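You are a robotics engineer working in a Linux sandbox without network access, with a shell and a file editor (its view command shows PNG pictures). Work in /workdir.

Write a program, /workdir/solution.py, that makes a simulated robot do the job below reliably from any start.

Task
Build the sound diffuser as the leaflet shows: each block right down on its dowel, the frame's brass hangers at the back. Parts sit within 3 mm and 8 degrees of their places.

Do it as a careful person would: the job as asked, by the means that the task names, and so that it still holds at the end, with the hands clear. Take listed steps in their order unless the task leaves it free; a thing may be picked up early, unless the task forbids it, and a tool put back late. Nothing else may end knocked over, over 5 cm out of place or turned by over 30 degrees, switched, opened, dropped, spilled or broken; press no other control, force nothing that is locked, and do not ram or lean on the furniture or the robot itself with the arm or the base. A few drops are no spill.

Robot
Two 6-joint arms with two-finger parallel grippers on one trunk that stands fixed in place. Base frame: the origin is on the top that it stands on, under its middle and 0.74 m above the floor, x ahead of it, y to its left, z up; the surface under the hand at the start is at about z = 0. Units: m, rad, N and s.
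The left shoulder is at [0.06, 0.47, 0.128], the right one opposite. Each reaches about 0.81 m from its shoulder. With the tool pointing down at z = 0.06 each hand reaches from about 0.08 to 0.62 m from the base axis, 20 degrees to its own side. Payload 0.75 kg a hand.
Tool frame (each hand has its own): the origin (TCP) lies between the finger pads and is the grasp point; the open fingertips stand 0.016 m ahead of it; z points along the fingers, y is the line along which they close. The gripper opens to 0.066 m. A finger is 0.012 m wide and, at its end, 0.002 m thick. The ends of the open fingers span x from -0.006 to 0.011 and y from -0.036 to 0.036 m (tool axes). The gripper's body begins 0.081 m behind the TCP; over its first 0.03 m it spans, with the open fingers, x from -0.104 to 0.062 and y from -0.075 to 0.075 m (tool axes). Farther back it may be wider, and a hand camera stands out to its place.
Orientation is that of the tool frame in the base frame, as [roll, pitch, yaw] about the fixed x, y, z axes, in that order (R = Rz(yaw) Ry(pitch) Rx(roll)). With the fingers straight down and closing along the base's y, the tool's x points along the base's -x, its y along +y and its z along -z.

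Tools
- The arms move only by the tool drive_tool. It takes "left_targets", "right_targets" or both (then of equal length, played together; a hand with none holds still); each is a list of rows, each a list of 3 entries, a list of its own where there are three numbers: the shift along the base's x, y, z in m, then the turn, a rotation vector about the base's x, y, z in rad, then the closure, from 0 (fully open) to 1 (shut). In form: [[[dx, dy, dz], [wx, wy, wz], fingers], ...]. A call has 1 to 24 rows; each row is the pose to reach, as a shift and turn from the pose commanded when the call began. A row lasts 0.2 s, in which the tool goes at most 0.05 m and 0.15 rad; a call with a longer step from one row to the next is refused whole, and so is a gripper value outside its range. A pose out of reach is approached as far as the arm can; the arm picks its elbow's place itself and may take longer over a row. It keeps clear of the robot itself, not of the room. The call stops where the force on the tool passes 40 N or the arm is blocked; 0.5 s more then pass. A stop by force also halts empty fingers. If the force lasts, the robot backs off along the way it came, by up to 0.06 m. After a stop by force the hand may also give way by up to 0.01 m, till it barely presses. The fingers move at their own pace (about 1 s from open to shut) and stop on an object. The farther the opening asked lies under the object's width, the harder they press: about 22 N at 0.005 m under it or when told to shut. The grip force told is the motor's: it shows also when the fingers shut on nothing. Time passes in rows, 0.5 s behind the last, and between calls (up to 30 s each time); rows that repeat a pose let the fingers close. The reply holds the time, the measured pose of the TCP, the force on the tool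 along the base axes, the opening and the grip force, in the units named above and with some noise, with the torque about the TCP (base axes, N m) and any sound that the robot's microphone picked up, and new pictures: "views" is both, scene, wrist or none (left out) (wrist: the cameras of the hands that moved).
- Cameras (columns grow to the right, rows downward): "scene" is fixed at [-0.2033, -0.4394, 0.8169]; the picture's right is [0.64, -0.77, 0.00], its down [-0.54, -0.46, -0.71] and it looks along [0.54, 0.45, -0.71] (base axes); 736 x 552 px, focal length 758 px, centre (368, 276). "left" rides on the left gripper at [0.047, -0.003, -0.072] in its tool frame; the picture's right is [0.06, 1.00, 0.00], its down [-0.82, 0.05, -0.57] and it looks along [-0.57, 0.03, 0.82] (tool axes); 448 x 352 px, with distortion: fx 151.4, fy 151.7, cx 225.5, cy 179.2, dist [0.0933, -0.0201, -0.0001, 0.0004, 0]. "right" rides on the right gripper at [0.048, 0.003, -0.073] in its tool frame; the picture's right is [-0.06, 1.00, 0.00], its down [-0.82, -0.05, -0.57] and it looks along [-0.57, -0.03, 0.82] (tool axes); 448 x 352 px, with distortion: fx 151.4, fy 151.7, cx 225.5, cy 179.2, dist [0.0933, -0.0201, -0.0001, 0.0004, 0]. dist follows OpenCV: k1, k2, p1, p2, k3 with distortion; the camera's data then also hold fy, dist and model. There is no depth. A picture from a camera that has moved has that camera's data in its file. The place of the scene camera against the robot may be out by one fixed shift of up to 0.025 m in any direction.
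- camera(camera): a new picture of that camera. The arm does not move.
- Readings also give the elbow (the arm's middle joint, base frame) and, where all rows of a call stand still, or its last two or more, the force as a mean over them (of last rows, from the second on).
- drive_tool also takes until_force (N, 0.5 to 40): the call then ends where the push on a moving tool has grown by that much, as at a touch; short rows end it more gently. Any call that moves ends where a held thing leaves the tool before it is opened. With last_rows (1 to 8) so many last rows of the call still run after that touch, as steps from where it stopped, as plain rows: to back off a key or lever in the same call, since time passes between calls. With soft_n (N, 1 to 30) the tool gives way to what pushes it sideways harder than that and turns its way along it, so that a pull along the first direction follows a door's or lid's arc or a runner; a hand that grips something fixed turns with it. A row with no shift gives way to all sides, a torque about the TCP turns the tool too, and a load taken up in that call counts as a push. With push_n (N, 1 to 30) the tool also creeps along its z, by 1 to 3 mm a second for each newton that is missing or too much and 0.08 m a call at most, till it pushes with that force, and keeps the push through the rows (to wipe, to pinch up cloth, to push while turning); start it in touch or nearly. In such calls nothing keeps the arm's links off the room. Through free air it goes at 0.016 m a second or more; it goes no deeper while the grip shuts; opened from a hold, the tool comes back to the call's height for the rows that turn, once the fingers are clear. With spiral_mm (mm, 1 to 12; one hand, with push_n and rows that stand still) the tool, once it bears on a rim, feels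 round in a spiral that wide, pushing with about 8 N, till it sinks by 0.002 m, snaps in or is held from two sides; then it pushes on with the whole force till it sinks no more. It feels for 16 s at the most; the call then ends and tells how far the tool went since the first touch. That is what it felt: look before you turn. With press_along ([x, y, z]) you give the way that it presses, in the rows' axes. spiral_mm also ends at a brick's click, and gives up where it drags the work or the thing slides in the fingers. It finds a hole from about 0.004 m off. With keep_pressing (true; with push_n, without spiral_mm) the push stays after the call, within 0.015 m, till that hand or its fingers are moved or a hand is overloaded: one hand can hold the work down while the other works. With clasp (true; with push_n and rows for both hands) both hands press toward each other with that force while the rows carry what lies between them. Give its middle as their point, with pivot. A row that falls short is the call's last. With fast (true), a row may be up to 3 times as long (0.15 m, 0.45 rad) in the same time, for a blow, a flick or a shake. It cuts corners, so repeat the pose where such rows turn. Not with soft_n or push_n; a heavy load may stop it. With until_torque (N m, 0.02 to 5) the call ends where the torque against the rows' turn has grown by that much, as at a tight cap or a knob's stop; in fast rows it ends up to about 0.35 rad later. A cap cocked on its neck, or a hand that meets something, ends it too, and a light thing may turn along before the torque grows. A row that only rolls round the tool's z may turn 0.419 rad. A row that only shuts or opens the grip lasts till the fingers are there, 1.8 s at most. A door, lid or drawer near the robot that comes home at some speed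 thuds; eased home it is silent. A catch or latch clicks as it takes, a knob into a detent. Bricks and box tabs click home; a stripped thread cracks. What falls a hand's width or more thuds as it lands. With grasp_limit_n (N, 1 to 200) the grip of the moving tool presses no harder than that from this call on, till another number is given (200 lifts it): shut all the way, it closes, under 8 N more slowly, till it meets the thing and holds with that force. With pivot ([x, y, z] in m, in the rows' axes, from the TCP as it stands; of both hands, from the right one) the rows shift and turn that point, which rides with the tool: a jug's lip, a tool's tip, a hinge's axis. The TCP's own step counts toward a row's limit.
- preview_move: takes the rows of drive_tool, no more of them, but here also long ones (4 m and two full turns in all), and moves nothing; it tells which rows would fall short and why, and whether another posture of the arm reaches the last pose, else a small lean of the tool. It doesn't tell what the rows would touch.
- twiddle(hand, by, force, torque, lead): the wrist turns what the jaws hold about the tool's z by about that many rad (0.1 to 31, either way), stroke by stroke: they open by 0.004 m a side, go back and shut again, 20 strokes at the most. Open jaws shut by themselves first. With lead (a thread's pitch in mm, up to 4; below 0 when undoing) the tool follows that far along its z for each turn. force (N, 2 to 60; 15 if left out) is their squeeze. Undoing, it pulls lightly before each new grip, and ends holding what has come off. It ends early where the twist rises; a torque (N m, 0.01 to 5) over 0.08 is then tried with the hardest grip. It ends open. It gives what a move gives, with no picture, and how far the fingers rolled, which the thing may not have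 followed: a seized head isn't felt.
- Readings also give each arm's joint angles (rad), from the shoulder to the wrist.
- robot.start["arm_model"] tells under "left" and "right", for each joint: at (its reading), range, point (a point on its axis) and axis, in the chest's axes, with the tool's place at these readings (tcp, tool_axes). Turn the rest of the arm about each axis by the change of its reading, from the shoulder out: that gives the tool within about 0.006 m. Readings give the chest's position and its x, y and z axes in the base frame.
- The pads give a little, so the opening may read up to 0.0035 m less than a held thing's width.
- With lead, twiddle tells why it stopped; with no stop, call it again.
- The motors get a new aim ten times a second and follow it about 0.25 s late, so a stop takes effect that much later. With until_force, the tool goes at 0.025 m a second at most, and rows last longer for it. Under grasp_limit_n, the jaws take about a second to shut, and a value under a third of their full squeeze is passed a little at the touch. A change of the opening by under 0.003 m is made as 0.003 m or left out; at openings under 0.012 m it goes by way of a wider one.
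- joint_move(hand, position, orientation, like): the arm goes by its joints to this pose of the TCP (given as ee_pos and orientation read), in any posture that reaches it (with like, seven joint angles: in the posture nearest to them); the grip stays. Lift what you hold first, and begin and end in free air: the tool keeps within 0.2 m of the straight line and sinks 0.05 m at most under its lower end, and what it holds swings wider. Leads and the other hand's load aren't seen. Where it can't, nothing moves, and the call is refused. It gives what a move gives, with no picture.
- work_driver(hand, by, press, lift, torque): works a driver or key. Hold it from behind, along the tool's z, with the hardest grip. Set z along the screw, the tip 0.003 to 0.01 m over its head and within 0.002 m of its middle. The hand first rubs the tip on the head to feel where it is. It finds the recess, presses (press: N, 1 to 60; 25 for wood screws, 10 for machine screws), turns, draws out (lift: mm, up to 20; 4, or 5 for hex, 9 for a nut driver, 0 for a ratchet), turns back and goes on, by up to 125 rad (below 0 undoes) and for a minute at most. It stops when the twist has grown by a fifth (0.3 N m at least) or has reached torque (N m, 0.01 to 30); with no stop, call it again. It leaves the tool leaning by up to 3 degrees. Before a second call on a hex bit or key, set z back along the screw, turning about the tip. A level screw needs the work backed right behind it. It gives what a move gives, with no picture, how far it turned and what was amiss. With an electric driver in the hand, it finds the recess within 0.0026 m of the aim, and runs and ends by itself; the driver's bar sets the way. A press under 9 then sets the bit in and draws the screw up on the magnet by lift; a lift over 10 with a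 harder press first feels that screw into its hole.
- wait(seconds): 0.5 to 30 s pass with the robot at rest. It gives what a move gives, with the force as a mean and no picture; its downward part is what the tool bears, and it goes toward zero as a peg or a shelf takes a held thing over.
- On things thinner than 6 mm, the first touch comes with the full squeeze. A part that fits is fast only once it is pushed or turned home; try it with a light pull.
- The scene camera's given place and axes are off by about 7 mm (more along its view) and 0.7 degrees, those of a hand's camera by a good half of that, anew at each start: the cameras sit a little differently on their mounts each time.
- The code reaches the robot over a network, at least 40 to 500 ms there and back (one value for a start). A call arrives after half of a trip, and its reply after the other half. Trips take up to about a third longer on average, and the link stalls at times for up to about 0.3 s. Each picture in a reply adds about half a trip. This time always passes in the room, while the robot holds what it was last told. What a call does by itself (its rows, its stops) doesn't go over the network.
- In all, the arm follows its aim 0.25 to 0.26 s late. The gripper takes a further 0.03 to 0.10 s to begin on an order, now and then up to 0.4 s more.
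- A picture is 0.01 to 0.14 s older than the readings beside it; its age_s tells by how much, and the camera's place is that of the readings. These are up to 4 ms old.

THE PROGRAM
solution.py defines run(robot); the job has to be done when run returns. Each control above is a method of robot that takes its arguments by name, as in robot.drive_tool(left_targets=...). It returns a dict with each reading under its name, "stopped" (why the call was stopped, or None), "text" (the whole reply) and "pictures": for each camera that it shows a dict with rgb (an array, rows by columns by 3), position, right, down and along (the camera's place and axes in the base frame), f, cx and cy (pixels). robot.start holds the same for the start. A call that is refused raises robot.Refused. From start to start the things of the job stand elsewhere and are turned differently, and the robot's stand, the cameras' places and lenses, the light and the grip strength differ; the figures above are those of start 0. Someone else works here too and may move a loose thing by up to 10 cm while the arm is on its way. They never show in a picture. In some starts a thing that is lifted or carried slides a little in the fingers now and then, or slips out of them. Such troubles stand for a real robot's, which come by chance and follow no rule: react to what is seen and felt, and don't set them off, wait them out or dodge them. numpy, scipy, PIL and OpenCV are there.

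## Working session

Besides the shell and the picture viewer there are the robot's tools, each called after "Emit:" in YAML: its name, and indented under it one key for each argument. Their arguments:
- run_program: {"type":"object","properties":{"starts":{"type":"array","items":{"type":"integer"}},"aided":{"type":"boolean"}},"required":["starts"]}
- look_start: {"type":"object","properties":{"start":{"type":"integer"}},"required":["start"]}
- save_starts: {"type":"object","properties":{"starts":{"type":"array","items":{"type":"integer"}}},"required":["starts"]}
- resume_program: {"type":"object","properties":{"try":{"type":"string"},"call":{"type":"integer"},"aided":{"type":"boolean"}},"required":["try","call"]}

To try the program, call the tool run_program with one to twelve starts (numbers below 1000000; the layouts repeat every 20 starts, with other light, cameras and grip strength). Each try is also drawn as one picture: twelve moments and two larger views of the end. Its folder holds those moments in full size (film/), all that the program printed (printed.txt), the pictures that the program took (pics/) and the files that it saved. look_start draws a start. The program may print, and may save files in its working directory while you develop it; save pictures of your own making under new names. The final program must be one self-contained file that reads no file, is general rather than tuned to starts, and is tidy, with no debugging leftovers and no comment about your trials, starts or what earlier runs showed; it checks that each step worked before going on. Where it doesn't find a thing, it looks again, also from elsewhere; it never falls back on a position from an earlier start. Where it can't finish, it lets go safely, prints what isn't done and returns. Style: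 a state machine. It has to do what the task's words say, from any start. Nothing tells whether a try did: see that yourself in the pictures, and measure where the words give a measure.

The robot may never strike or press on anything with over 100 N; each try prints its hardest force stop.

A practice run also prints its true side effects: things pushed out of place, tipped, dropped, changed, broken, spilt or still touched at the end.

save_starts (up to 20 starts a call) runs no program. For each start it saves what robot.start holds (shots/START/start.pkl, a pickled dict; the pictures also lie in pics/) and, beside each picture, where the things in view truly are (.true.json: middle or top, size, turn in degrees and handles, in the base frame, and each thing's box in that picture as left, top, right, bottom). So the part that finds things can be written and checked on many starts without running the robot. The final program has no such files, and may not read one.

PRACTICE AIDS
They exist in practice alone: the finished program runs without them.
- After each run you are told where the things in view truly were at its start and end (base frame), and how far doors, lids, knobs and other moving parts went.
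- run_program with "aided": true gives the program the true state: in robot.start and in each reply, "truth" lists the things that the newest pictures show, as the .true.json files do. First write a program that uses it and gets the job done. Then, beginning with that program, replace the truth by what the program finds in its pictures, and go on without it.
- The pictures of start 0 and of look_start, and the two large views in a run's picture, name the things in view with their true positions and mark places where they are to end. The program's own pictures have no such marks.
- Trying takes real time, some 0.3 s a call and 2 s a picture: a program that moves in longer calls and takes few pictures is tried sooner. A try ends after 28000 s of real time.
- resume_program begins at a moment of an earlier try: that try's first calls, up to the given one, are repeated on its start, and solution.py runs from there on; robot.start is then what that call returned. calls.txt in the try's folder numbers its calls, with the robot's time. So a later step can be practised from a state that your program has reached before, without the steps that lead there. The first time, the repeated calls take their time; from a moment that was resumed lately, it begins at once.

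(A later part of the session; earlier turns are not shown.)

```bash
cd /workdir; sed -n '/== seat/,$p' runs/008_start0/log.txt | sed -e 's/dq \[[^]]*\]//' -e 's/WATCH cam \(\[[^]]*\]\).*held/W \1 held/' | cut -c1-150
```

```text
== seat call 15 t 51 real 62 cpu 16
   16 t55 r at [302   3  82] err [2.36 -1.40 -3.21|-0.10 -0.06 -0.18]  F [-2.2 -4.8  0. ] op 37.4
   16 W [0.26 0.42 -2.29|0.19 0.05 0.37] held [-0.08 -0.06 0.26|0.17 0.07 0.31]
   17 t57 r at [297   6  76] err [-0.45 1.51 1.15|0.26 0.10 0.14]  F [0.5 2.3 0.6] op 37.4
#### offset (0, 0)
   18 t58 r at [297   4  64] err [-0.35 -0.30 -2.26|-0.19 0.12 -0.43]  F [-1.1 -0.9  0.7] op 37.4
   18 W [0.07 0.09 -0.44|-0.04 0.26 0.01] held [-0.21 0.10 0.62|-0.07 0.21 0.28]
   misfit [-0.13 -0.14 15.73|-0.47 0.50 -0.42]
   19 t60 r at [298   5  63] err [1.09 1.21 4.28|0.42 -0.02 -0.57]  F [1.4 3.3 6.6] op 37.4 CONTACT
   misfit [1.18 1.44 15.35|0.41 -0.02 -0.58]
   20 t62 r at [299   7  62] err [2.24 3.16 10.83|1.34 -0.43 -0.30]  F [-0.1 -2.4 14.7] op 37.4 CONTACT
   misfit [2.53 3.91 15.02|1.34 -0.44 -0.31]
   21 t63 r at [300   8  66] err [0.26 1.54 0.22|0.06 0.03 0.13]  F [ 0.5  0.8 -1.6] op 37.4 CONTACT
   misfit [2.78 5.48 19.28|1.40 -0.41 -0.19]
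   22 t64 r at [300   8  73] err [0.16 0.12 -4.56|-0.37 0.32 -0.43]  F [ 0.6  0.9 -3.4] op 37.4
   22 W [-0.13 -0.09 0.12|0.05 0.15 -0.00] held [0.05 -0.19 -0.23|0.15 -0.16 0.29]
   frame [297.71  68.89   0.1 ]
#### offset (1.5, 0)
   23 t66 r at [298   2  66] err [-0.06 -2.03 0.12|-0.17 -0.15 -0.02]  F [-0.5 -1.4  0.3] op 37.4
   23 W [0.08 0.03 -0.23|-0.02 0.09 -0.02] held [-0.20 0.07 0.25|0.06 -0.10 0.08]
   misfit [1.87 -2.05 18.72|-0.11 -0.11 -0.27]
   24 t68 r at [300   4  63] err [1.63 0.35 4.27|0.47 -0.40 -0.44]  F [ 0.5 -0.6  5.8] op 37.4 CONTACT
   misfit [3.43 0.61 15.36|0.46 -0.41 -0.45]
   25 t70 r at [301   6  62] err [2.72 2.13 11.08|1.17 -0.52 -0.39]  F [ 0.  -1.8 13.9] op 37.4 CONTACT
   misfit [4.57 2.78 15.24|1.16 -0.53 -0.40]
   26 t71 r at [301   7  66] err [0.23 0.91 -0.58|0.01 0.08 0.12]  F [ 0.1 -0.2 -3.3] op 37.4 CONTACT
   misfit [4.75 3.69 18.68|1.17 -0.46 -0.28]
   27 t73 r at [302   8  77] err [1.03 0.87 -0.24|-0.01 0.02 -0.03]  F [ 0.6 -0.4 -3.4] op 37.4
   27 W [-0.04 -0.17 -0.07|0.10 0.10 -0.00] held [0.13 -0.03 -0.39|-0.16 -0.13 -0.06]
   frame [297.83  68.59   0.1 ]
#### offset (-1.5, 0)
   28 t75 r at [296   4  67] err [1.17 0.34 0.92|0.36 -0.20 0.02]  F [0.6 0.1 2.2] op 37.4
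   28 W [-0.09 -0.03 -0.22|-0.03 0.05 0.03] held [-0.08 0.12 0.25|-0.23 0.12 0.06]
   misfit [-0.14 0.37 19.55|0.19 0.06 -0.10]
   29 t77 r at [296   4  62] err [1.45 0.61 4.24|0.50 -0.18 -0.26]  F [1.2 0.  7.2] op 37.4 CONTACT
   misfit [0.10 0.89 15.33|0.50 -0.19 -0.27]
   30 t78 r at [297   5  62] err [1.85 1.66 10.91|1.29 -0.54 -0.38]  F [-2.2 -6.1 11.2] op 37.4 CONTACT
   misfit [0.71 2.38 15.09|1.29 -0.54 -0.39]
   31 t80 r at [297   5  65] err [0.08 -0.48 -0.81|-0.14 0.05 0.03]  F [-0.7  0.7 -3.5] op 37.4 CONTACT
   misfit [0.77 1.82 18.28|1.15 -0.50 -0.36]
   32 t82 r at [297   5  76] err [0.03 0.48 -0.60|0.01 -0.04 0.08]  F [ 0.4  0.4 -2.2] op 37.4
   32 W [-0.11 -0.20 -0.08|0.03 0.08 -0.00] held [0.12 -0.11 -0.36|0.23 -0.14 -0.30]
   frame [297.63  68.46   0.1 ]
#### offset (2.5, 0)
   33 t83 r at [300   3  67] err [1.01 -0.66 1.31|0.04 -0.19 -0.07]  F [-2.3 -5.8 -0.3] op 37.4
   33 W [0.11 -0.04 -0.21|0.03 0.04 -0.01] held [-0.17 0.14 0.40|-0.28 0.08 0.30]
   misfit [3.99 -0.28 19.87|-0.03 0.18 -0.31]
   34 t85 r at [300   4  63] err [1.60 0.42 4.32|0.12 0.03 -0.16]  F [-0.7 -2.1  6.3] op 37.4 CONTACT
   misfit [4.13 0.49 15.36|0.12 0.02 -0.17]
   35 t87 r at [301   5  62] err [2.33 2.00 10.90|1.13 -0.27 -0.30]  F [-0.4 -4.5 15. ] op 37.4 CONTACT
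   misfit [5.04 2.63 15.05|1.12 -0.28 -0.30]
   36 t88 r at [301   5  65] err [0.21 0.27 -0.89|-0.07 0.03 0.01]  F [ 0.8  0.3 -3. ] op 37.4 CONTACT
   misfit [5.24 2.86 18.17|1.04 -0.26 -0.30]
   37 t90 r at [301   6  76] err [0.21 0.16 -1.03|0.00 0.02 -0.11]  F [ 0.   1.6 -3.7] op 37.4
   37 W [0.01 -0.30 -0.06|0.02 0.10 -0.00] held [0.05 0.17 -0.45|-0.43 -0.22 -0.16]
   frame [297.42  68.21   0.1 ]
#### offset (-2.5, 0)
   38 t92 r at [294   4  67] err [0.30 0.33 0.80|0.26 -0.19 -0.16]  F [0.2 1.6 1.3] op 37.4
   38 W [-0.04 -0.02 -0.07|0.02 0.09 0.01] held [0.13 -0.09 -0.00|0.04 0.23 0.09]
   misfit [-1.85 0.52 19.82|0.03 -0.14 -0.33]
   39 t94 r at [293   4  63] err [-0.08 1.20 4.73|0.42 -0.12 -0.28]  F [ 0.  -0.7  6.6] op 37.4 CONTACT
   misfit [-2.47 1.43 15.80|0.41 -0.13 -0.29]
   40 t96 r at [294   6  62] err [0.84 3.25 11.25|1.13 -0.37 -0.31]  F [-1.5 -3.1 14.1] op 37.4 CONTACT
   misfit [-1.41 3.88 15.40|1.13 -0.38 -0.31]
   41 t97 r at [294   5  66] err [0.15 -0.96 0.28|0.01 0.01 -0.07]  F [ 1.   1.1 -3. ] op 37.4 CONTACT
   misfit [-1.24 2.93 19.71|1.13 -0.38 -0.38]
   42 t98 r at [294   5  76] err [-0.17 -0.17 -0.77|-0.05 0.03 0.06]  F [ 1.2  0.3 -2.9] op 37.4
   42 W [-0.18 -0.11 -0.01|0.07 0.07 0.02] held [0.03 -0.02 -0.10|0.14 -0.07 -0.35]
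   frame [297.04  68.37   0.1 ]
#### offset (0, 1.5)
   43 t100 r at [296   4  66] err [-0.35 -0.63 -0.09|-0.10 0.17 0.15]  F [-2.5 -4.5 -0.1] op 37.4
   43 W [-0.03 0.01 -0.33|-0.00 0.07 0.04] held [-0.12 -0.00 0.22|-0.00 0.04 0.44]
   misfit [-0.22 0.89 18.44|-0.16 0.33 -0.44]
   44 t102 r at [296   5  62] err [0.20 0.09 4.45|0.05 0.11 -0.30]  F [-1.3 -2.4  6. ] op 37.4 CONTACT
   misfit [0.19 1.63 15.48|0.04 0.10 -0.30]
   45 t104 r at [297   8  62] err [1.43 2.97 11.27|1.23 -0.20 -0.39]  F [-0.7 -2.  14. ] op 37.4 CONTACT
   misfit [1.61 5.16 15.44|1.22 -0.22 -0.40]
   46 t105 r at [297   8  65] err [0.02 -0.07 -0.93|-0.06 -0.02 0.08]  F [ 0.2  1.1 -3.3] op 37.4 CONTACT
   misfit [1.65 5.07 18.53|1.16 -0.24 -0.33]
   47 t107 r at [297   8  76] err [0.26 0.27 -0.81|-0.00 0.12 -0.09]  F [ 0.9  1.5 -3. ] op 37.4
   47 W [-0.15 -0.14 -0.10|0.03 0.08 0.01] held [0.10 -0.07 -0.25|0.17 -0.11 -0.30]
   frame [296.78  68.38   0.1 ]
#### offset (0, -1.5)
   48 t109 r at [296   3  66] err [0.11 0.83 0.57|0.19 -0.13 0.14]  F [ 0.2 -0.6  2.4] op 37.4
   48 W [0.05 0.07 -0.30|-0.01 0.05 0.00] held [-0.19 0.11 0.36|-0.26 0.08 0.35]
   misfit [0.42 -0.26 19.04|0.08 0.24 -0.29]
   49 t111 r at [296   3  62] err [0.28 1.18 4.09|0.17 0.06 -0.01]  F [ 0.1 -1.   8.6] op 37.4 CONTACT
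   misfit [0.28 -0.22 15.13|0.16 0.05 -0.02]
   50 t113 r at [296   4  62] err [0.91 2.38 10.93|0.95 -0.46 -0.10]  F [-0.3 -2.6 13.9] op 37.4 CONTACT
   misfit [1.20 1.41 15.06|0.94 -0.47 -0.10]
   51 t114 r at [296   4  67] err [0.32 -0.01 0.81|-0.06 0.01 0.00]  F [ 0.7  0.8 -3.6] op 37.4 CONTACT
   misfit [1.54 1.37 19.89|0.87 -0.47 -0.10]
   52 t116 r at [296   4  76] err [-0.19 0.10 -0.58|-0.03 0.02 0.10]  F [ 0.4  1.1 -2.8] op 37.4
   52 W [0.13 -0.32 0.33|0.05 0.07 -0.03] held [0.15 -0.10 -0.31|0.19 -0.10 -0.36]
   frame [296.69  68.26   0.11]
#### offset (0, 2.5)
   53 t117 r at [295   5  65] err [-0.70 -0.87 -0.79|0.02 0.19 -0.20]  F [-3.4 -5.8 -1. ] op 37.4
   53 W [-0.08 0.10 -0.40|-0.03 0.04 0.03] held [-0.12 0.09 0.17|-0.19 -0.01 0.29]
   misfit [-0.81 1.64 17.69|-0.01 0.46 -0.60]
   54 t119 r at [295   6  62] err [0.01 0.44 4.28|0.28 -0.13 -0.25]  F [-1.5 -2.7  6.6] op 37.4 CONTACT
   misfit [0.13 3.10 15.34|0.27 -0.14 -0.25]
   55 t121 r at [296   9  62] err [0.76 2.70 11.22|1.15 -0.26 -0.24]  F [-1.  -3.6 11.9] op 37.4 CONTACT
   misfit [0.95 5.84 15.37|1.14 -0.27 -0.25]
   56 t122 r at [297   9  66] err [0.66 0.30 0.07|-0.11 0.01 -0.16]  F [ 0.9  1.1 -3.1] op 37.4 CONTACT
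   misfit [1.65 6.10 19.45|1.03 -0.27 -0.41]
   57 t124 r at [297  10  77] err [-0.05 0.46 0.62|0.10 0.02 0.19]  F [ 0.7  0.9 -2.4] op 37.4
   57 W [-0.11 -0.39 0.03|0.05 0.11 0.00] held [0.15 -0.02 -0.20|0.12 0.01 -0.37]
   frame [296.71  68.33   0.11]
#### offset (0, -2.5)
   58 t126 r at [294   1  65] err [-1.47 0.09 -0.48|-0.04 0.05 -0.06]  F [2.1 3.9 0.5] op 37.4
   58 W [0.06 0.11 -0.22|-0.02 0.06 -0.01] held [-0.15 0.05 0.25|-0.10 0.02 0.34]
   misfit [-0.83 -2.01 18.13|-0.09 0.26 -0.43]
   59 t128 r at [294   2  62] err [-0.53 0.78 4.40|0.43 0.02 -0.29]  F [0.6 0.  7.8] op 37.4 CONTACT
   misfit [-0.49 -1.47 15.47|0.43 0.01 -0.30]
   60 t129 r at [296   4  62] err [0.76 3.21 10.95|1.13 -0.50 -0.12]  F [-0.9 -2.2 11.6] op 37.4 CONTACT
   misfit [1.07 1.35 15.11|1.12 -0.51 -0.12]
   61 t131 r at [296   4  66] err [0.37 0.09 0.38|-0.05 0.07 0.11]  F [ 0.7  0.3 -3.7] op 37.4 CONTACT
   misfit [1.41 1.42 19.50|1.07 -0.44 -0.02]
   62 t132 r at [297   4  76] err [0.60 0.36 -0.84|0.02 0.00 -0.11]  F [-0.3 -0.1 -3.2] op 37.4
   62 W [-0.18 -0.16 0.04|0.05 0.07 0.02] held [0.06 -0.10 -0.25|0.13 -0.19 -0.34]
   frame [296.45  68.2    0.11]
#### offset (3.5, 0)
   63 t134 r at [299   3  66] err [0.07 -0.29 0.38|0.01 -0.07 -0.12]  F [-2.4 -5.6 -0.6] op 37.4
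   63 W [0.13 -0.03 -0.33|0.04 0.04 0.02] held [-0.13 0.18 0.30|-0.22 0.11 0.12]
   misfit [3.85 0.05 18.91|-0.07 0.19 -0.15]
   64 t136 r at [299   5  62] err [0.79 1.55 4.39|0.47 -0.13 0.14]  F [ 1.6 -0.3 11. ] op 37.4 CONTACT
   misfit [4.37 1.83 15.47|0.46 -0.14 0.14]
   65 t138 r at [300   6  62] err [1.17 2.75 11.13|0.89 -0.35 -0.01]  F [ 0.1 -2.8 14.3] op 37.4 CONTACT
   misfit [4.87 3.25 15.25|0.88 -0.35 -0.01]
   66 t139 r at [300   6  65] err [0.24 0.34 -0.68|-0.05 0.11 -0.09]  F [-0.2 -0.2 -3. ] op 37.4 CONTACT
   misfit [5.08 3.57 18.58|0.83 -0.25 -0.10]
   67 t141 r at [301   7  77] err [0.54 0.66 0.19|0.06 -0.10 0.06]  F [ 1.   0.2 -2.7] op 37.4
   67 W [0.22 -0.35 -0.03|0.06 0.03 -0.03] held [0.12 -0.10 -0.31|0.13 -0.11 -0.13]
   frame [296.91  67.98   0.11]
#### offset (0, -3.5)
   68 t143 r at [296  -1  66] err [0.46 -0.54 0.35|0.19 -0.15 0.10]  F [ 2.8  5.7 -0.2] op 37.4
   68 W [-0.18 0.18 -0.18|-0.04 0.04 0.07] held [-0.11 0.13 0.24|-0.23 0.06 0.28]
   misfit [0.59 -3.80 19.00|0.07 0.15 -0.30]
   69 t145 r at [295   0  62] err [-0.03 0.36 4.20|0.27 0.00 0.08]  F [-0.4 -1.   7.5] op 37.4 CONTACT
   misfit [-0.01 -2.98 15.25|0.26 -0.01 0.07]
   70 t146 r at [296   2  61] err [1.38 2.35 10.37|1.03 -0.44 -0.22]  F [ 0.  -1.8 13.7] op 37.4 CONTACT
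   misfit [1.67 -0.57 14.52|1.03 -0.45 -0.22]
   71 t148 r at [296   2  65] err [-0.09 -0.26 0.09|-0.11 0.08 -0.08]  F [ 0.8  0.9 -2. ] op 37.4 CONTACT
   misfit [1.56 -0.87 18.61|0.92 -0.37 -0.31]
   72 t150 r at [297   2  77] err [0.24 -0.10 0.47|0.01 -0.06 -0.05]  F [-0.2  0.4 -2.4] op 37.4
   72 W [0.10 -0.22 -0.15|0.10 0.04 -0.02] held [-0.49 -0.01 -0.60|0.06 -2.25 -0.33]
   frame [296.43  68.3    0.12]
   truth [0.29, 0.025, 0.061] yaw -1.0 tilt 5 est-true [  0.7 -30.1   0.3] frame [0.303, 0.055, 0.016] -92.0
== finish call 72 t 150 real 203 cpu 20
   73 t154 r at [ 270 -418  259] err [-0.37 1.11 8.18|0.27 -1.37 -0.16]  F [3.8 0.5 1.8] op 37.4
   truth [0.284, -0.408, 0.249] yaw -91.0 tilt 11 est-true [-18.1 -23.2  -6.8] frame [0.303, 0.055, 0.016] -92.0
```

```bash
cd /workdir; ls; wc -l src/*; ls runs; cat build.py
```

```text
a2.py
a3.py
build.py
cal0.py
cal1.py
cal2.py
cfg.py
col0.py
core.py
dbg.py
dev.py
exp1.py
exp2.py
exp3.py
f1.py
f2.py
f3.py
f4.py
fake.py
fing.pkl
init.pkl
jl.py
k2.py
k3.py
kin0.py
kin1.py
lf.py
m2.py
mont.py
pics
poses.pkl
runs
sheet.py
shots
solution.py
src
start0
t1.py
t2.py
v
zoom.py
  119 src/00_head.py
  169 src/10_things.py
  183 src/20_picture.py
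  169 src/30_arm.py
  207 src/40_filter.py
  174 src/50_search.py
  138 src/60_room.py
   95 src/70_body.py
  168 src/80_job.py
 1422 total
002_start1
003_start10
004_start0
005_start1
005_start14
005_start4
006_start0
007_start0
007_start3
007_start6
008_start0
import glob,sys
parts=sorted(glob.glob('/workdir/src/[0-9]*.py'))
core=''.join(open(p).read() for p in parts)
open('/workdir/core.py','w').write(core)
if len(sys.argv)>1:
    extra=''.join(open(f).read() for f in sys.argv[1:] if f!='final')
    open('/workdir/solution.py','w').write(core+extra)
```

```bash
cd /workdir; cat src/00_head* src/10_things* src/20_picture*
```

```text
"""Builds the sound diffuser: eighteen blocks go on the dowels of a frame, shortest first.

The arms' readings are only roughly true, so all fine work is done by sight. Each picture of a hand
camera is matched against the edges of the frame, the blocks and the fingers, and one Kalman filter
keeps the places of the things together with the errors of the arms and of the cameras' mounts.
"""
import itertools

import cv2
import numpy as np
from scipy.spatial.transform import Rotation

# The kinds of block in the order of the leaflet's steps, and its view from above (back row first).
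SHORT, MEDIUM, LONG, EXTRA = range(4)
NAMES = ("short", "medium", "long", "extra long")
LENGTHS = (0.030, 0.055, 0.080, 0.105)
LEAFLET = ((EXTRA, MEDIUM, LONG, SHORT, EXTRA, MEDIUM),
           (SHORT, LONG, EXTRA, MEDIUM, SHORT, LONG),
           (MEDIUM, EXTRA, SHORT, LONG, MEDIUM, SHORT))

# Colours: those of the four kinds (bare wood looks like a short block), then the frame's, then any.
WOOD, GREY, ANY = SHORT, 4, 5

# Sizes of the parts in m. The frame's x runs along its rows, its y towards the hangers.
HALF = 0.019
PITCH = 0.0391
FRAME_OUTER = np.array([0.1299, 0.0711])
FRAME_INNER = np.array([0.1180, 0.0593])
FLOOR_Z, RIM_Z, DOWEL_Z = 0.015, 0.025, 0.031
DOWEL_RADIUS = 0.0038
TRAY_Z = 0.004

# The outline of a finger in tool axes, y counted from its pad: knuckle, both corners of the tip, root.
FINGER = np.array([[0.0174, 0.0212, -0.0277], [0.0087, 0.0002, 0.0179],
                   [-0.0011, -0.0002, 0.0169], [-0.0243, 0.0063, -0.0453]])
FULL_OPENING = 0.066

DEG = np.pi / 180
UP = np.array([0.0, 0.0, 1.0])


# ---------------------------------------------------------------- poses

def turn(vector):
    """The rotation matrix of a rotation vector."""
    return cv2.Rodrigues(np.asarray(vector, float))[0]


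def pose(rotation=None, place=None):
    matrix = np.eye(4)
    if rotation is not None:
        matrix[:3, :3] = rotation
    if place is not None:
        matrix[:3, 3] = place
    return matrix


def upright(x, y, z, yaw):
    return pose(turn(UP * yaw), (x, y, z))


def inverse(matrix):
    return pose(matrix[:3, :3].T, -matrix[:3, :3].T @ matrix[:3, 3])


def carry(matrix, points):
    return points @ matrix[:3, :3].T + matrix[:3, 3]


def nudged(matrix, step):
    """The pose shifted by step[:3] and turned about its own origin by step[3:]."""
    return pose(turn(step[3:]) @ matrix[:3, :3], matrix[:3, 3] + step[:3])


def raised(matrix, height):
    return pose(None, UP * height) @ matrix


def gap(goal, matrix):
    """The step by which matrix has to be nudged to become goal."""
    spin = Rotation.from_matrix(goal[:3, :3] @ matrix[:3, :3].T).as_rotvec()
    return np.r_[goal[:3, 3] - matrix[:3, 3], spin]


def yaw_of(matrix):
    return np.arctan2(matrix[1, 0] - matrix[0, 1], matrix[0, 0] + matrix[1, 1])


def tilt_of(matrix):
    return np.arccos(np.clip(matrix[2, 2], -1, 1))


def wrapped(angle, period=2 * np.pi):
    return (angle + period / 2) % period - period / 2


def length(vectors):
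    return np.linalg.norm(vectors, axis=-1)


def pairs(items):
    return list(zip(items, items[1:]))


def unit(vectors):
    return vectors / (length(vectors)[..., None] + 1e-12)


def spread(shift, spin):
    """Six standard deviations of a pose from those of its place and of its turn."""
    return np.r_[np.broadcast_to(shift, 3), np.broadcast_to(spin, 3)]


def twist_map(axes, origin):
    """Maps a step in these axes and about this origin to a step in base axes about the base's origin."""
    matrix = np.zeros((6, 6))
    matrix[:3, :3] = matrix[3:, 3:] = axes
    matrix[:3, 3:] = np.cross(origin, axes.T).T
    return matrix


# ---------------------------------------------------------------- the things

def along(start, end, count):
    """Points spread over a line, clear of its ends, and the line's direction at each."""
    start, end = np.asarray(start, float), np.asarray(end, float)
    shares = (np.arange(count)[:, None] + 1) / (count + 1)
    return start + shares * (end - start), np.tile(unit(end - start), (count, 1))


def box(half_x, half_y, bottom, top):
    return np.array([-half_x, -half_y, bottom]), np.array([half_x, half_y, top])


def box_edges(low, high, spacing):
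    """Points on the twelve edges of a box, with the edge's direction and its two faces' normals."""
    points, directions, normals = [], [], []
    for axis in range(3):
        others = [other for other in range(3) if other != axis]
        count = max(3, round((high[axis] - low[axis]) / spacing))
        for signs in itertools.product((-1, 1), repeat=2):
            start, end = np.array(low), np.array(high)
            for other, sign in zip(others, signs):
                start[other] = end[other] = high[other] if sign > 0 else low[other]
            line = along(start, end, count)
            points.append(line[0])
            directions.append(line[1])
            normals.append(np.tile(np.eye(3)[others] * np.array(signs)[:, None], (count, 1, 1)))
    return np.vstack(points), np.vstack(directions), np.vstack(normals)


class Thing:
    """A rigid thing. Its pose is kept in the axes of its parent: the base (None), the frame or an arm."""

    def __init__(self):
        self.local = None       # None while its place is not known
        self.parent = None
        self.slot = None        # its six numbers in the filter
        self.match = None       # the share of its edges found in the last picture; None if out of view
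        self.misses = 0         # pictures in a row that should have shown it, but did not

    @property
    def pose(self):
        return self.local if self.parent is None else self.parent.pose @ self.local

    @property
    def place(self):
        return self.pose[:3, 3]


class Fixture(Thing):
    """Something that only stands in the way."""

    def __init__(self, local, *boxes):
        super().__init__()
        self.local, self.boxes = local, boxes


class Block(Thing):
    """A block. Its origin is the mouth of its hole, and z runs up its length."""

    def __init__(self, kind):
        super().__init__()
        self.kind = self.colour = kind
        self.length = LENGTHS[kind]
        self.boxes = [box(HALF, HALF, 0, self.length)]
        self.edges = box_edges(*self.boxes[0], 0.004)[:2]

    @property
    def middle(self):
        return carry(self.pose, UP * self.length / 2)

    def marks(self):
        """Few points for a coarse search: on the edges, and on the faces with their normals and colours."""
        low, high = self.boxes[0]
        points, normals = [], []
        for axis, sign in itertools.product(range(3), (-1, 1)):
            for shares in itertools.product((0.2, 0.8), repeat=2):
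                points.append(low + (high - low) * np.insert(shares, axis, (sign + 1) / 2))
                normals.append(np.eye(3)[axis] * sign)
        return box_edges(low, high, 0.016), (np.array(points), np.array(normals), np.full(len(points), self.kind))


CELLS = list(itertools.product(range(3), range(6)))


def cell_place(cell):
    """The foot of a cell's dowel in the frame's axes."""
    return np.array([(cell[1] - 2.5) * PITCH, (1 - cell[0]) * PITCH, FLOOR_Z])


def rectangle(half, z, spacing):
    corners = [(half[0] * x, half[1] * y, z) for x, y in ((-1, -1), (1, -1), (1, 1), (-1, 1), (-1, -1))]
    lines = [along(a, b, round(length(np.subtract(b, a)) / spacing)) for a, b in zip(corners, corners[1:])]
    return np.vstack([line[0] for line in lines]), np.vstack([line[1] for line in lines])


class Frame(Thing):
    """The frame. Its origin lies on the table under the middle of the dowels."""
    colour = GREY

    def __init__(self):
        super().__init__()
        self.seated = {}
        (a, b), (c, d) = FRAME_OUTER, FRAME_INNER
        self.boxes = [(np.array(low), np.array(high)) for low, high in (
            ((-a, -b, 0), (a, b, FLOOR_Z)), ((-a, -b, 0), (a, -d, RIM_Z)), ((-a, d, 0), (a, b, RIM_Z)),
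            ((-a, -b, 0), (-c, b, RIM_Z)), ((c, -b, 0), (a, b, RIM_Z)))]
        rings = [rectangle(half, z, 0.006) for half, z in (
            (FRAME_OUTER, RIM_Z), (FRAME_INNER, RIM_Z), (FRAME_INNER, FLOOR_Z))]
        self.edges = np.vstack([ring[0] for ring in rings]), np.vstack([ring[1] for ring in rings])
        angles = np.arange(32) * np.pi / 16
        circle = np.c_[np.cos(angles), np.sin(angles), 0 * angles]
        height = DOWEL_Z - FLOOR_Z
        self.dowel = np.vstack([circle * DOWEL_RADIUS, circle * DOWEL_RADIUS + UP * (height - 0.0017),
                                circle * (DOWEL_RADIUS - 0.0007) + UP * height])

    def marks(self):
        """Like a block's marks, and with the tops of the blocks that the frame holds."""
        rings = [rectangle(FRAME_OUTER, RIM_Z, 0.015), rectangle(FRAME_INNER, RIM_Z, 0.02)]
        points = list(rectangle((FRAME_OUTER + FRAME_INNER) / 2, RIM_Z, 0.04)[0])
        colours = [GREY] * len(points)
        for cell in CELLS:
            foot, block = cell_place(cell), self.seated.get(cell)
            if block:
                ring = rectangle((HALF, HALF), block.length, 0.02)
                rings.append((ring[0] + foot, ring[1]))
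                points += list(ring[0] * (0.6, 0.6, 1) + foot)
                colours += [block.kind] * len(ring[0])
            else:
                points += [foot + UP * (DOWEL_Z - FLOOR_Z - 0.002)] * 3 + [foot + (0.014, 0.014, 0)]
                colours += [WOOD] * 3 + [GREY]
        lines = np.vstack([ring[0] for ring in rings]), np.vstack([ring[1] for ring in rings])
        return ((*lines, np.tile(UP, (len(lines[0]), 2, 1))),
                (np.array(points), np.tile(UP, (len(points), 1)), np.array(colours)))


def cast(things, origin, targets):
    """Casts rays through the targets. Gives for each ray the share of the way to its first hit, the
    number of the thing that it hits (or -1) and a label of the face."""
    nearest = np.full(len(targets), np.inf)
    owners = np.full(len(targets), -1)
    faces = np.zeros(len(targets), int)
    rays = targets - origin
    directions = unit(rays)
    for number, thing in enumerate(things):
        back = inverse(thing.pose)
        start = carry(back, origin)
        for low, high in thing.boxes:
            middle = ((low + high) / 2 - start) @ back[:3, :3]
            near = np.flatnonzero((directions @ middle) ** 2 > middle @ middle - length(high - low) ** 2 / 4)
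            local = rays[near] @ back[:3, :3].T + 1e-12
            first, second = (low - start) / local, (high - start) / local
            entries = np.minimum(first, second)
            entry, axis = entries.max(1), entries.argmax(1)
            hit = (entry > 0) & (entry < np.maximum(first, second).min(1)) & (entry < nearest[near])
            near, entry, axis = near[hit], entry[hit], axis[hit]
            plane = np.where(start[axis] < low[axis], low[axis], high[axis])
            nearest[near], owners[near] = entry, number
            faces[near] = (number + 1) * 100000 + axis * 10000 + np.round(plane * 1e4).astype(int)
    return nearest, owners, faces


def distance(points, at, boxes):
    """The least distance of the points from boxes that are given in the axes of a pose; below 0 inside."""
    low, high = np.transpose(boxes, (1, 0, 2))
    beyond = abs(carry(inverse(at), points)[:, None] - (low + high) / 2) - (high - low) / 2
    return (length(np.maximum(beyond, 0)) + np.minimum(beyond.max(-1), 0)).min()


# ---------------------------------------------------------------- pictures

def within(value, low, high, softness):
    """1 between the bounds, falling softly to 0 outside them."""
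    return np.clip(1 - np.maximum(low - value, value - high) / softness, 0, 1)


def table_colour(rgb):
    """The colour of the bare table in a picture that shows much of it."""
    pixels = cv2.blur(rgb.astype(np.float32), (3, 3)).reshape(-1, 3) + 4
    red, blue = np.log(pixels[:, 0] / pixels[:, 1]), np.log(pixels[:, 2] / pixels[:, 1])
    bright = (pixels[:, 1] > np.percentile(pixels[:, 1], 60)) & (red > -0.1) & (red < 0.4) & (blue > -0.75)
    return np.median(pixels[bright & (blue < np.percentile(blue[bright], 70))], axis=0)


class Picture:
    """A hand camera's picture with its lens, its edge strengths and a map of each colour."""

    def __init__(self, data, table):
        raw = data["rgb"].astype(np.float32)
        self.rgb = cv2.GaussianBlur(raw, (0, 0), 0.6)
        self.size = np.array(raw.shape[1::-1])
        self.focal = np.array([data["f"], data.get("fy", data["f"])])
        self.centre = np.array([data["cx"], data["cy"]])
        self.lens = np.array(data.get("dist", np.zeros(5)))
        smooth = cv2.GaussianBlur(raw, (0, 0), 1.0) + 4
        relative = np.log(smooth / table)
        red, blue = relative[..., 0] - relative[..., 1], relative[..., 2] - relative[..., 1]
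        value = np.exp(relative[..., 1])
        self.colours = np.dstack([
            within(red, -0.07, 0.09, 0.06) * within(blue, -0.3, 0.04, 0.07) * within(value, 0.3, 9, 0.1),
            within(red, 0.26, 2, 0.1) * within(blue, -2, -0.2, 0.14),
            within(red, -3, -0.4, 0.15),
            within(red, 0.08, 0.5, 0.08) * within(blue, -0.2, 0.2, 0.12) * within(value, 0, 0.6, 0.15),
            within(red, -0.25, 0.02, 0.06) * within(blue, 0.1, 0.5, 0.07),
            np.ones_like(red)]).astype(np.float32)
        self.scale = (np.sqrt(cv2.GaussianBlur(raw.mean(2), (0, 0), 2.5) + 10) * 1.2).astype(np.float32)
        self.brass = within(red, -0.02, 0.3, 0.08) * within(blue, -3, -0.45, 0.15)
        self.paper = within(red, -0.25, 0.0, 0.06) * within(blue, 0.1, 0.5, 0.07) * within(value, 0.6, 9, 0.1)
        self.edge_maps = {}
        self.covered = np.zeros(raw.shape[:2], np.uint8)
        self.camera = np.eye(4)

    def project(self, points):
        """The pixels of points in base axes, and whether they lie in the picture."""
        local = (points - self.camera[:3, 3]) @ self.camera[:3, :3]
        depth = np.maximum(local[..., 2], 1e-4)
        x, y = local[..., 0] / depth, local[..., 1] / depth
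        square = np.minimum(x * x + y * y, 3.2)
        k1, k2, p1, p2, k3 = self.lens
        radial = 1 + square * (k1 + square * (k2 + square * k3))
        pixels = np.stack([x * radial + 2 * p1 * x * y + p2 * (square + 2 * x * x),
                           y * radial + p1 * (square + 2 * y * y) + 2 * p2 * x * y], -1) * self.focal + self.centre
        return pixels, (square < 3.2) & (pixels > 3).all(-1) & (pixels < self.size - 4).all(-1)

    def at(self, image, pixels, *channel):
        """The values of a map at the nearest pixels."""
        index = (np.clip(pixels, 0, self.size - 1) + 0.5).astype(int)
        return image[(index[..., 1], index[..., 0], *channel)]

    def across(self, points, directions):
        """For points on edges: pixel, whether it is in view, and the edge's normal in the picture."""
        pixels, inside = self.project(points)
        tangents = unit(self.project(points + directions * 1e-4)[0] - pixels)
        return pixels, inside, np.stack([-tangents[..., 1], tangents[..., 0]], -1)

    def peaks(self, pixels, normals, reach):
        """Looks across edges. Gives for each the offsets (px) and the strengths (0 to 1) of the steps."""
        offsets = np.arange(-np.ceil(reach) - 2, np.ceil(reach) + 2.1, 0.5)
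        line = pixels[:, None] + offsets[:, None] * normals[:, None]
        sideways = (normals[:, ::-1] * (1, -1))[:, None]
        profile = sum(cv2.remap(self.rgb, (line + k * sideways).astype(np.float32), None, cv2.INTER_LINEAR,
                                borderMode=cv2.BORDER_REPLICATE) for k in (-1, 0, 1)) / 3
        step = length(profile[:, 4:] + profile[:, 3:-1] - profile[:, 1:-3] - profile[:, :-4]) / 2
        before, here, after = step[:, :-2], step[:, 1:-1], step[:, 2:]
        fine = np.clip(0.25 * (before - after) / (before - 2 * here + after - 1e-6), -0.3, 0.3)
        contrast = here / self.at(self.scale, line[:, 3:-3])
        strength = np.where((here > before) & (here >= after), contrast ** 3 / (contrast ** 3 + 0.8), 0)
        return offsets[3:-3] + fine, strength

    def strength(self, pixels, normals, blur):
        """How much of an edge with the given normal there is near each pixel (0 to 1)."""
        if blur not in self.edge_maps:
            dx, dy = (cv2.Sobel(self.rgb, -1, *order) / self.scale[..., None] / 4 for order in ((1, 0), (0, 1)))
            xx, yy, xy = (dx * dx).sum(2), (dy * dy).sum(2), (dx * dy).sum(2)
            tensor = np.dstack([xx - yy, 2 * xy]) / (xx + yy + 1)[..., None]
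            self.edge_maps[blur] = cv2.GaussianBlur(tensor, (0, 0), blur) * blur
        tensor, x, y = self.at(self.edge_maps[blur], pixels), normals[..., 0], normals[..., 1]
        return np.clip(1.6 * (tensor[..., 0] * (x * x - y * y) + tensor[..., 1] * 2 * x * y), 0, 1)

    def cover(self, outline):
        """Marks what lies behind an outline of points in base axes as hidden."""
        points = np.vstack([np.linspace(a, b, 12) for a, b in zip(outline, outline[1:])])
        pixels, inside = self.project(points)
        pixels = pixels[inside]
        side = 0 if pixels[0, 0] < self.centre[0] else self.size[0]
        bottom = self.size[1]
        polygon = np.vstack([(side, pixels[0, 1]), pixels, (pixels[-1, 0], bottom), (side, bottom)])
        cv2.fillPoly(self.covered, [polygon.round().astype(np.int32)], 1)
        cv2.polylines(self.covered, [polygon.round().astype(np.int32)], True, 1, 9)


class Edges:
    """Points on the visible edges of one thing, and the steps in the picture near each."""

    def __init__(self, thing, picture, points, pixels, normals, sides):
        self.thing, self.pixels, self.normals, self.sides = thing, pixels, normals, sides
        slopes = np.stack([((picture.project(points + axis * 1e-5)[0] - pixels) * normals).sum(1) * 1e5
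                           for axis in np.eye(3)], -1)
        self.rows = np.c_[slopes, np.cross(points, slopes)]
        self.middle = points.mean(0)
        self.offsets = self.strengths = self.motion = self.doubt = None

    def measure(self, picture, reach):
        self.offsets, self.strengths = picture.peaks(self.pixels, self.normals, reach)
        for sign, colours in zip((-1, 1), self.sides):
            beside = self.pixels[:, None] + (self.offsets + 2.2 * sign)[..., None] * self.normals[:, None]
            self.strengths = self.strengths * (0.3 + 0.7 * picture.at(picture.colours, beside, colours[:, None]))

    def nearest(self, expected, width):
        """The mean offset of the steps near the expected offsets, and how sure each is (0 to 1)."""
        weights = self.strengths * np.exp(-0.5 * ((self.offsets - expected[:, None]) / width[:, None]) ** 2)
        total = weights.sum(1)
        return (weights * self.offsets).sum(1) / (total + 1e-9), total / (total + 0.15)

    def match(self):
        """The share of the points that lie on a step of the right colours."""
        return np.minimum(1, 2.5 * (self.strengths * (abs(self.offsets) < 1.0)).max(1)).mean()


def plain_edges(thing, things, picture, held):
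    """The points on a thing's edges that the picture should show, clear of all other edges."""
    eye = picture.camera[:3, 3]
    points, directions = carry(thing.pose, thing.edges[0]), thing.edges[1] @ thing.pose[:3, :3].T
    pixels, keep, normals = picture.across(points, directions)
    keep &= length(np.cross(unit(points - eye), directions)) > 0.12
    if not held:
        keep &= picture.at(picture.covered, pixels) == 0
    points, directions, pixels, normals = points[keep], directions[keep], pixels[keep], normals[keep]
    sideways = unit(np.cross(points - eye, directions)) * 1e-4
    sideways /= ((picture.project(points + sideways)[0] - pixels) * normals).sum(1)[:, None]
    targets = points + np.array([-2.6, -0.05, 0.05, 2.6])[:, None, None] * sideways
    shares, owners, faces = (part.reshape(4, -1) for part in cast(things, eye, targets.reshape(-1, 3)))
    keep = ((faces[0] == faces[1]) & (faces[2] == faces[3]) & (faces[1] != faces[2])
            & (abs(shares[1:3].min(0) - 1) < 0.01) & (owners[1:3] == things.index(thing)).any(0))
    colours = np.array([other.colour for other in things] + [ANY])
    return points[keep], pixels[keep], normals[keep], colours[owners[1:3, keep]]


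def dowel_edges(frame, things, picture):
    """The points on the outlines of the free dowels that the picture should show."""
    feet = np.array([cell_place(cell) for cell in CELLS])
    points = carry(frame.pose, feet[:, None] + frame.dowel)
    pixels, inside = picture.project(points)
    lean = pixels[:, -32:].mean(1) - pixels[:, :32].mean(1)
    angles = np.arctan2(lean[:, 1], lean[:, 0])[:, None] + np.arange(8) * np.pi / 4
    normals = np.stack([np.cos(angles), np.sin(angles)], -1)
    index = np.arange(len(feet))[:, None], np.einsum("dkc,dvc->dkv", normals, pixels).argmax(2)
    points, pixels, normals = points[index].reshape(-1, 3), pixels[index].reshape(-1, 2), normals.reshape(-1, 2)
    keep = inside[index].ravel() & (picture.at(picture.covered, pixels) == 0)
    keep &= cast(things, picture.camera[:3, 3], points)[0] > 0.995
    return points[keep], pixels[keep], normals[keep], np.tile([[WOOD], [ANY]], keep.sum())


def finger_outlines(opening, points=FINGER):
    """The outlines of both fingers in tool axes."""
    return [(points + (0, opening / 2, 0)) * (1, sign, 1) for sign in (-1, 1)]


def finger_lines(arm):
    """Points on the outlines of an arm's fingers, and the outline's direction at each, in base axes."""
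    lines = [along(outline[k], outline[k + 1], count) for outline in finger_outlines(arm.opening)
             for k, count in enumerate((16, 3, 20))]
    points, directions = (np.vstack(part) for part in zip(*lines))
    return carry(arm.pose, points), directions @ arm.pose[:3, :3].T


def finger_edges(arm, picture):
    points, directions = finger_lines(arm)
    pixels, keep, normals = picture.across(points, directions)
    return points[keep], pixels[keep], normals[keep], np.full((2, keep.sum()), ANY)
```

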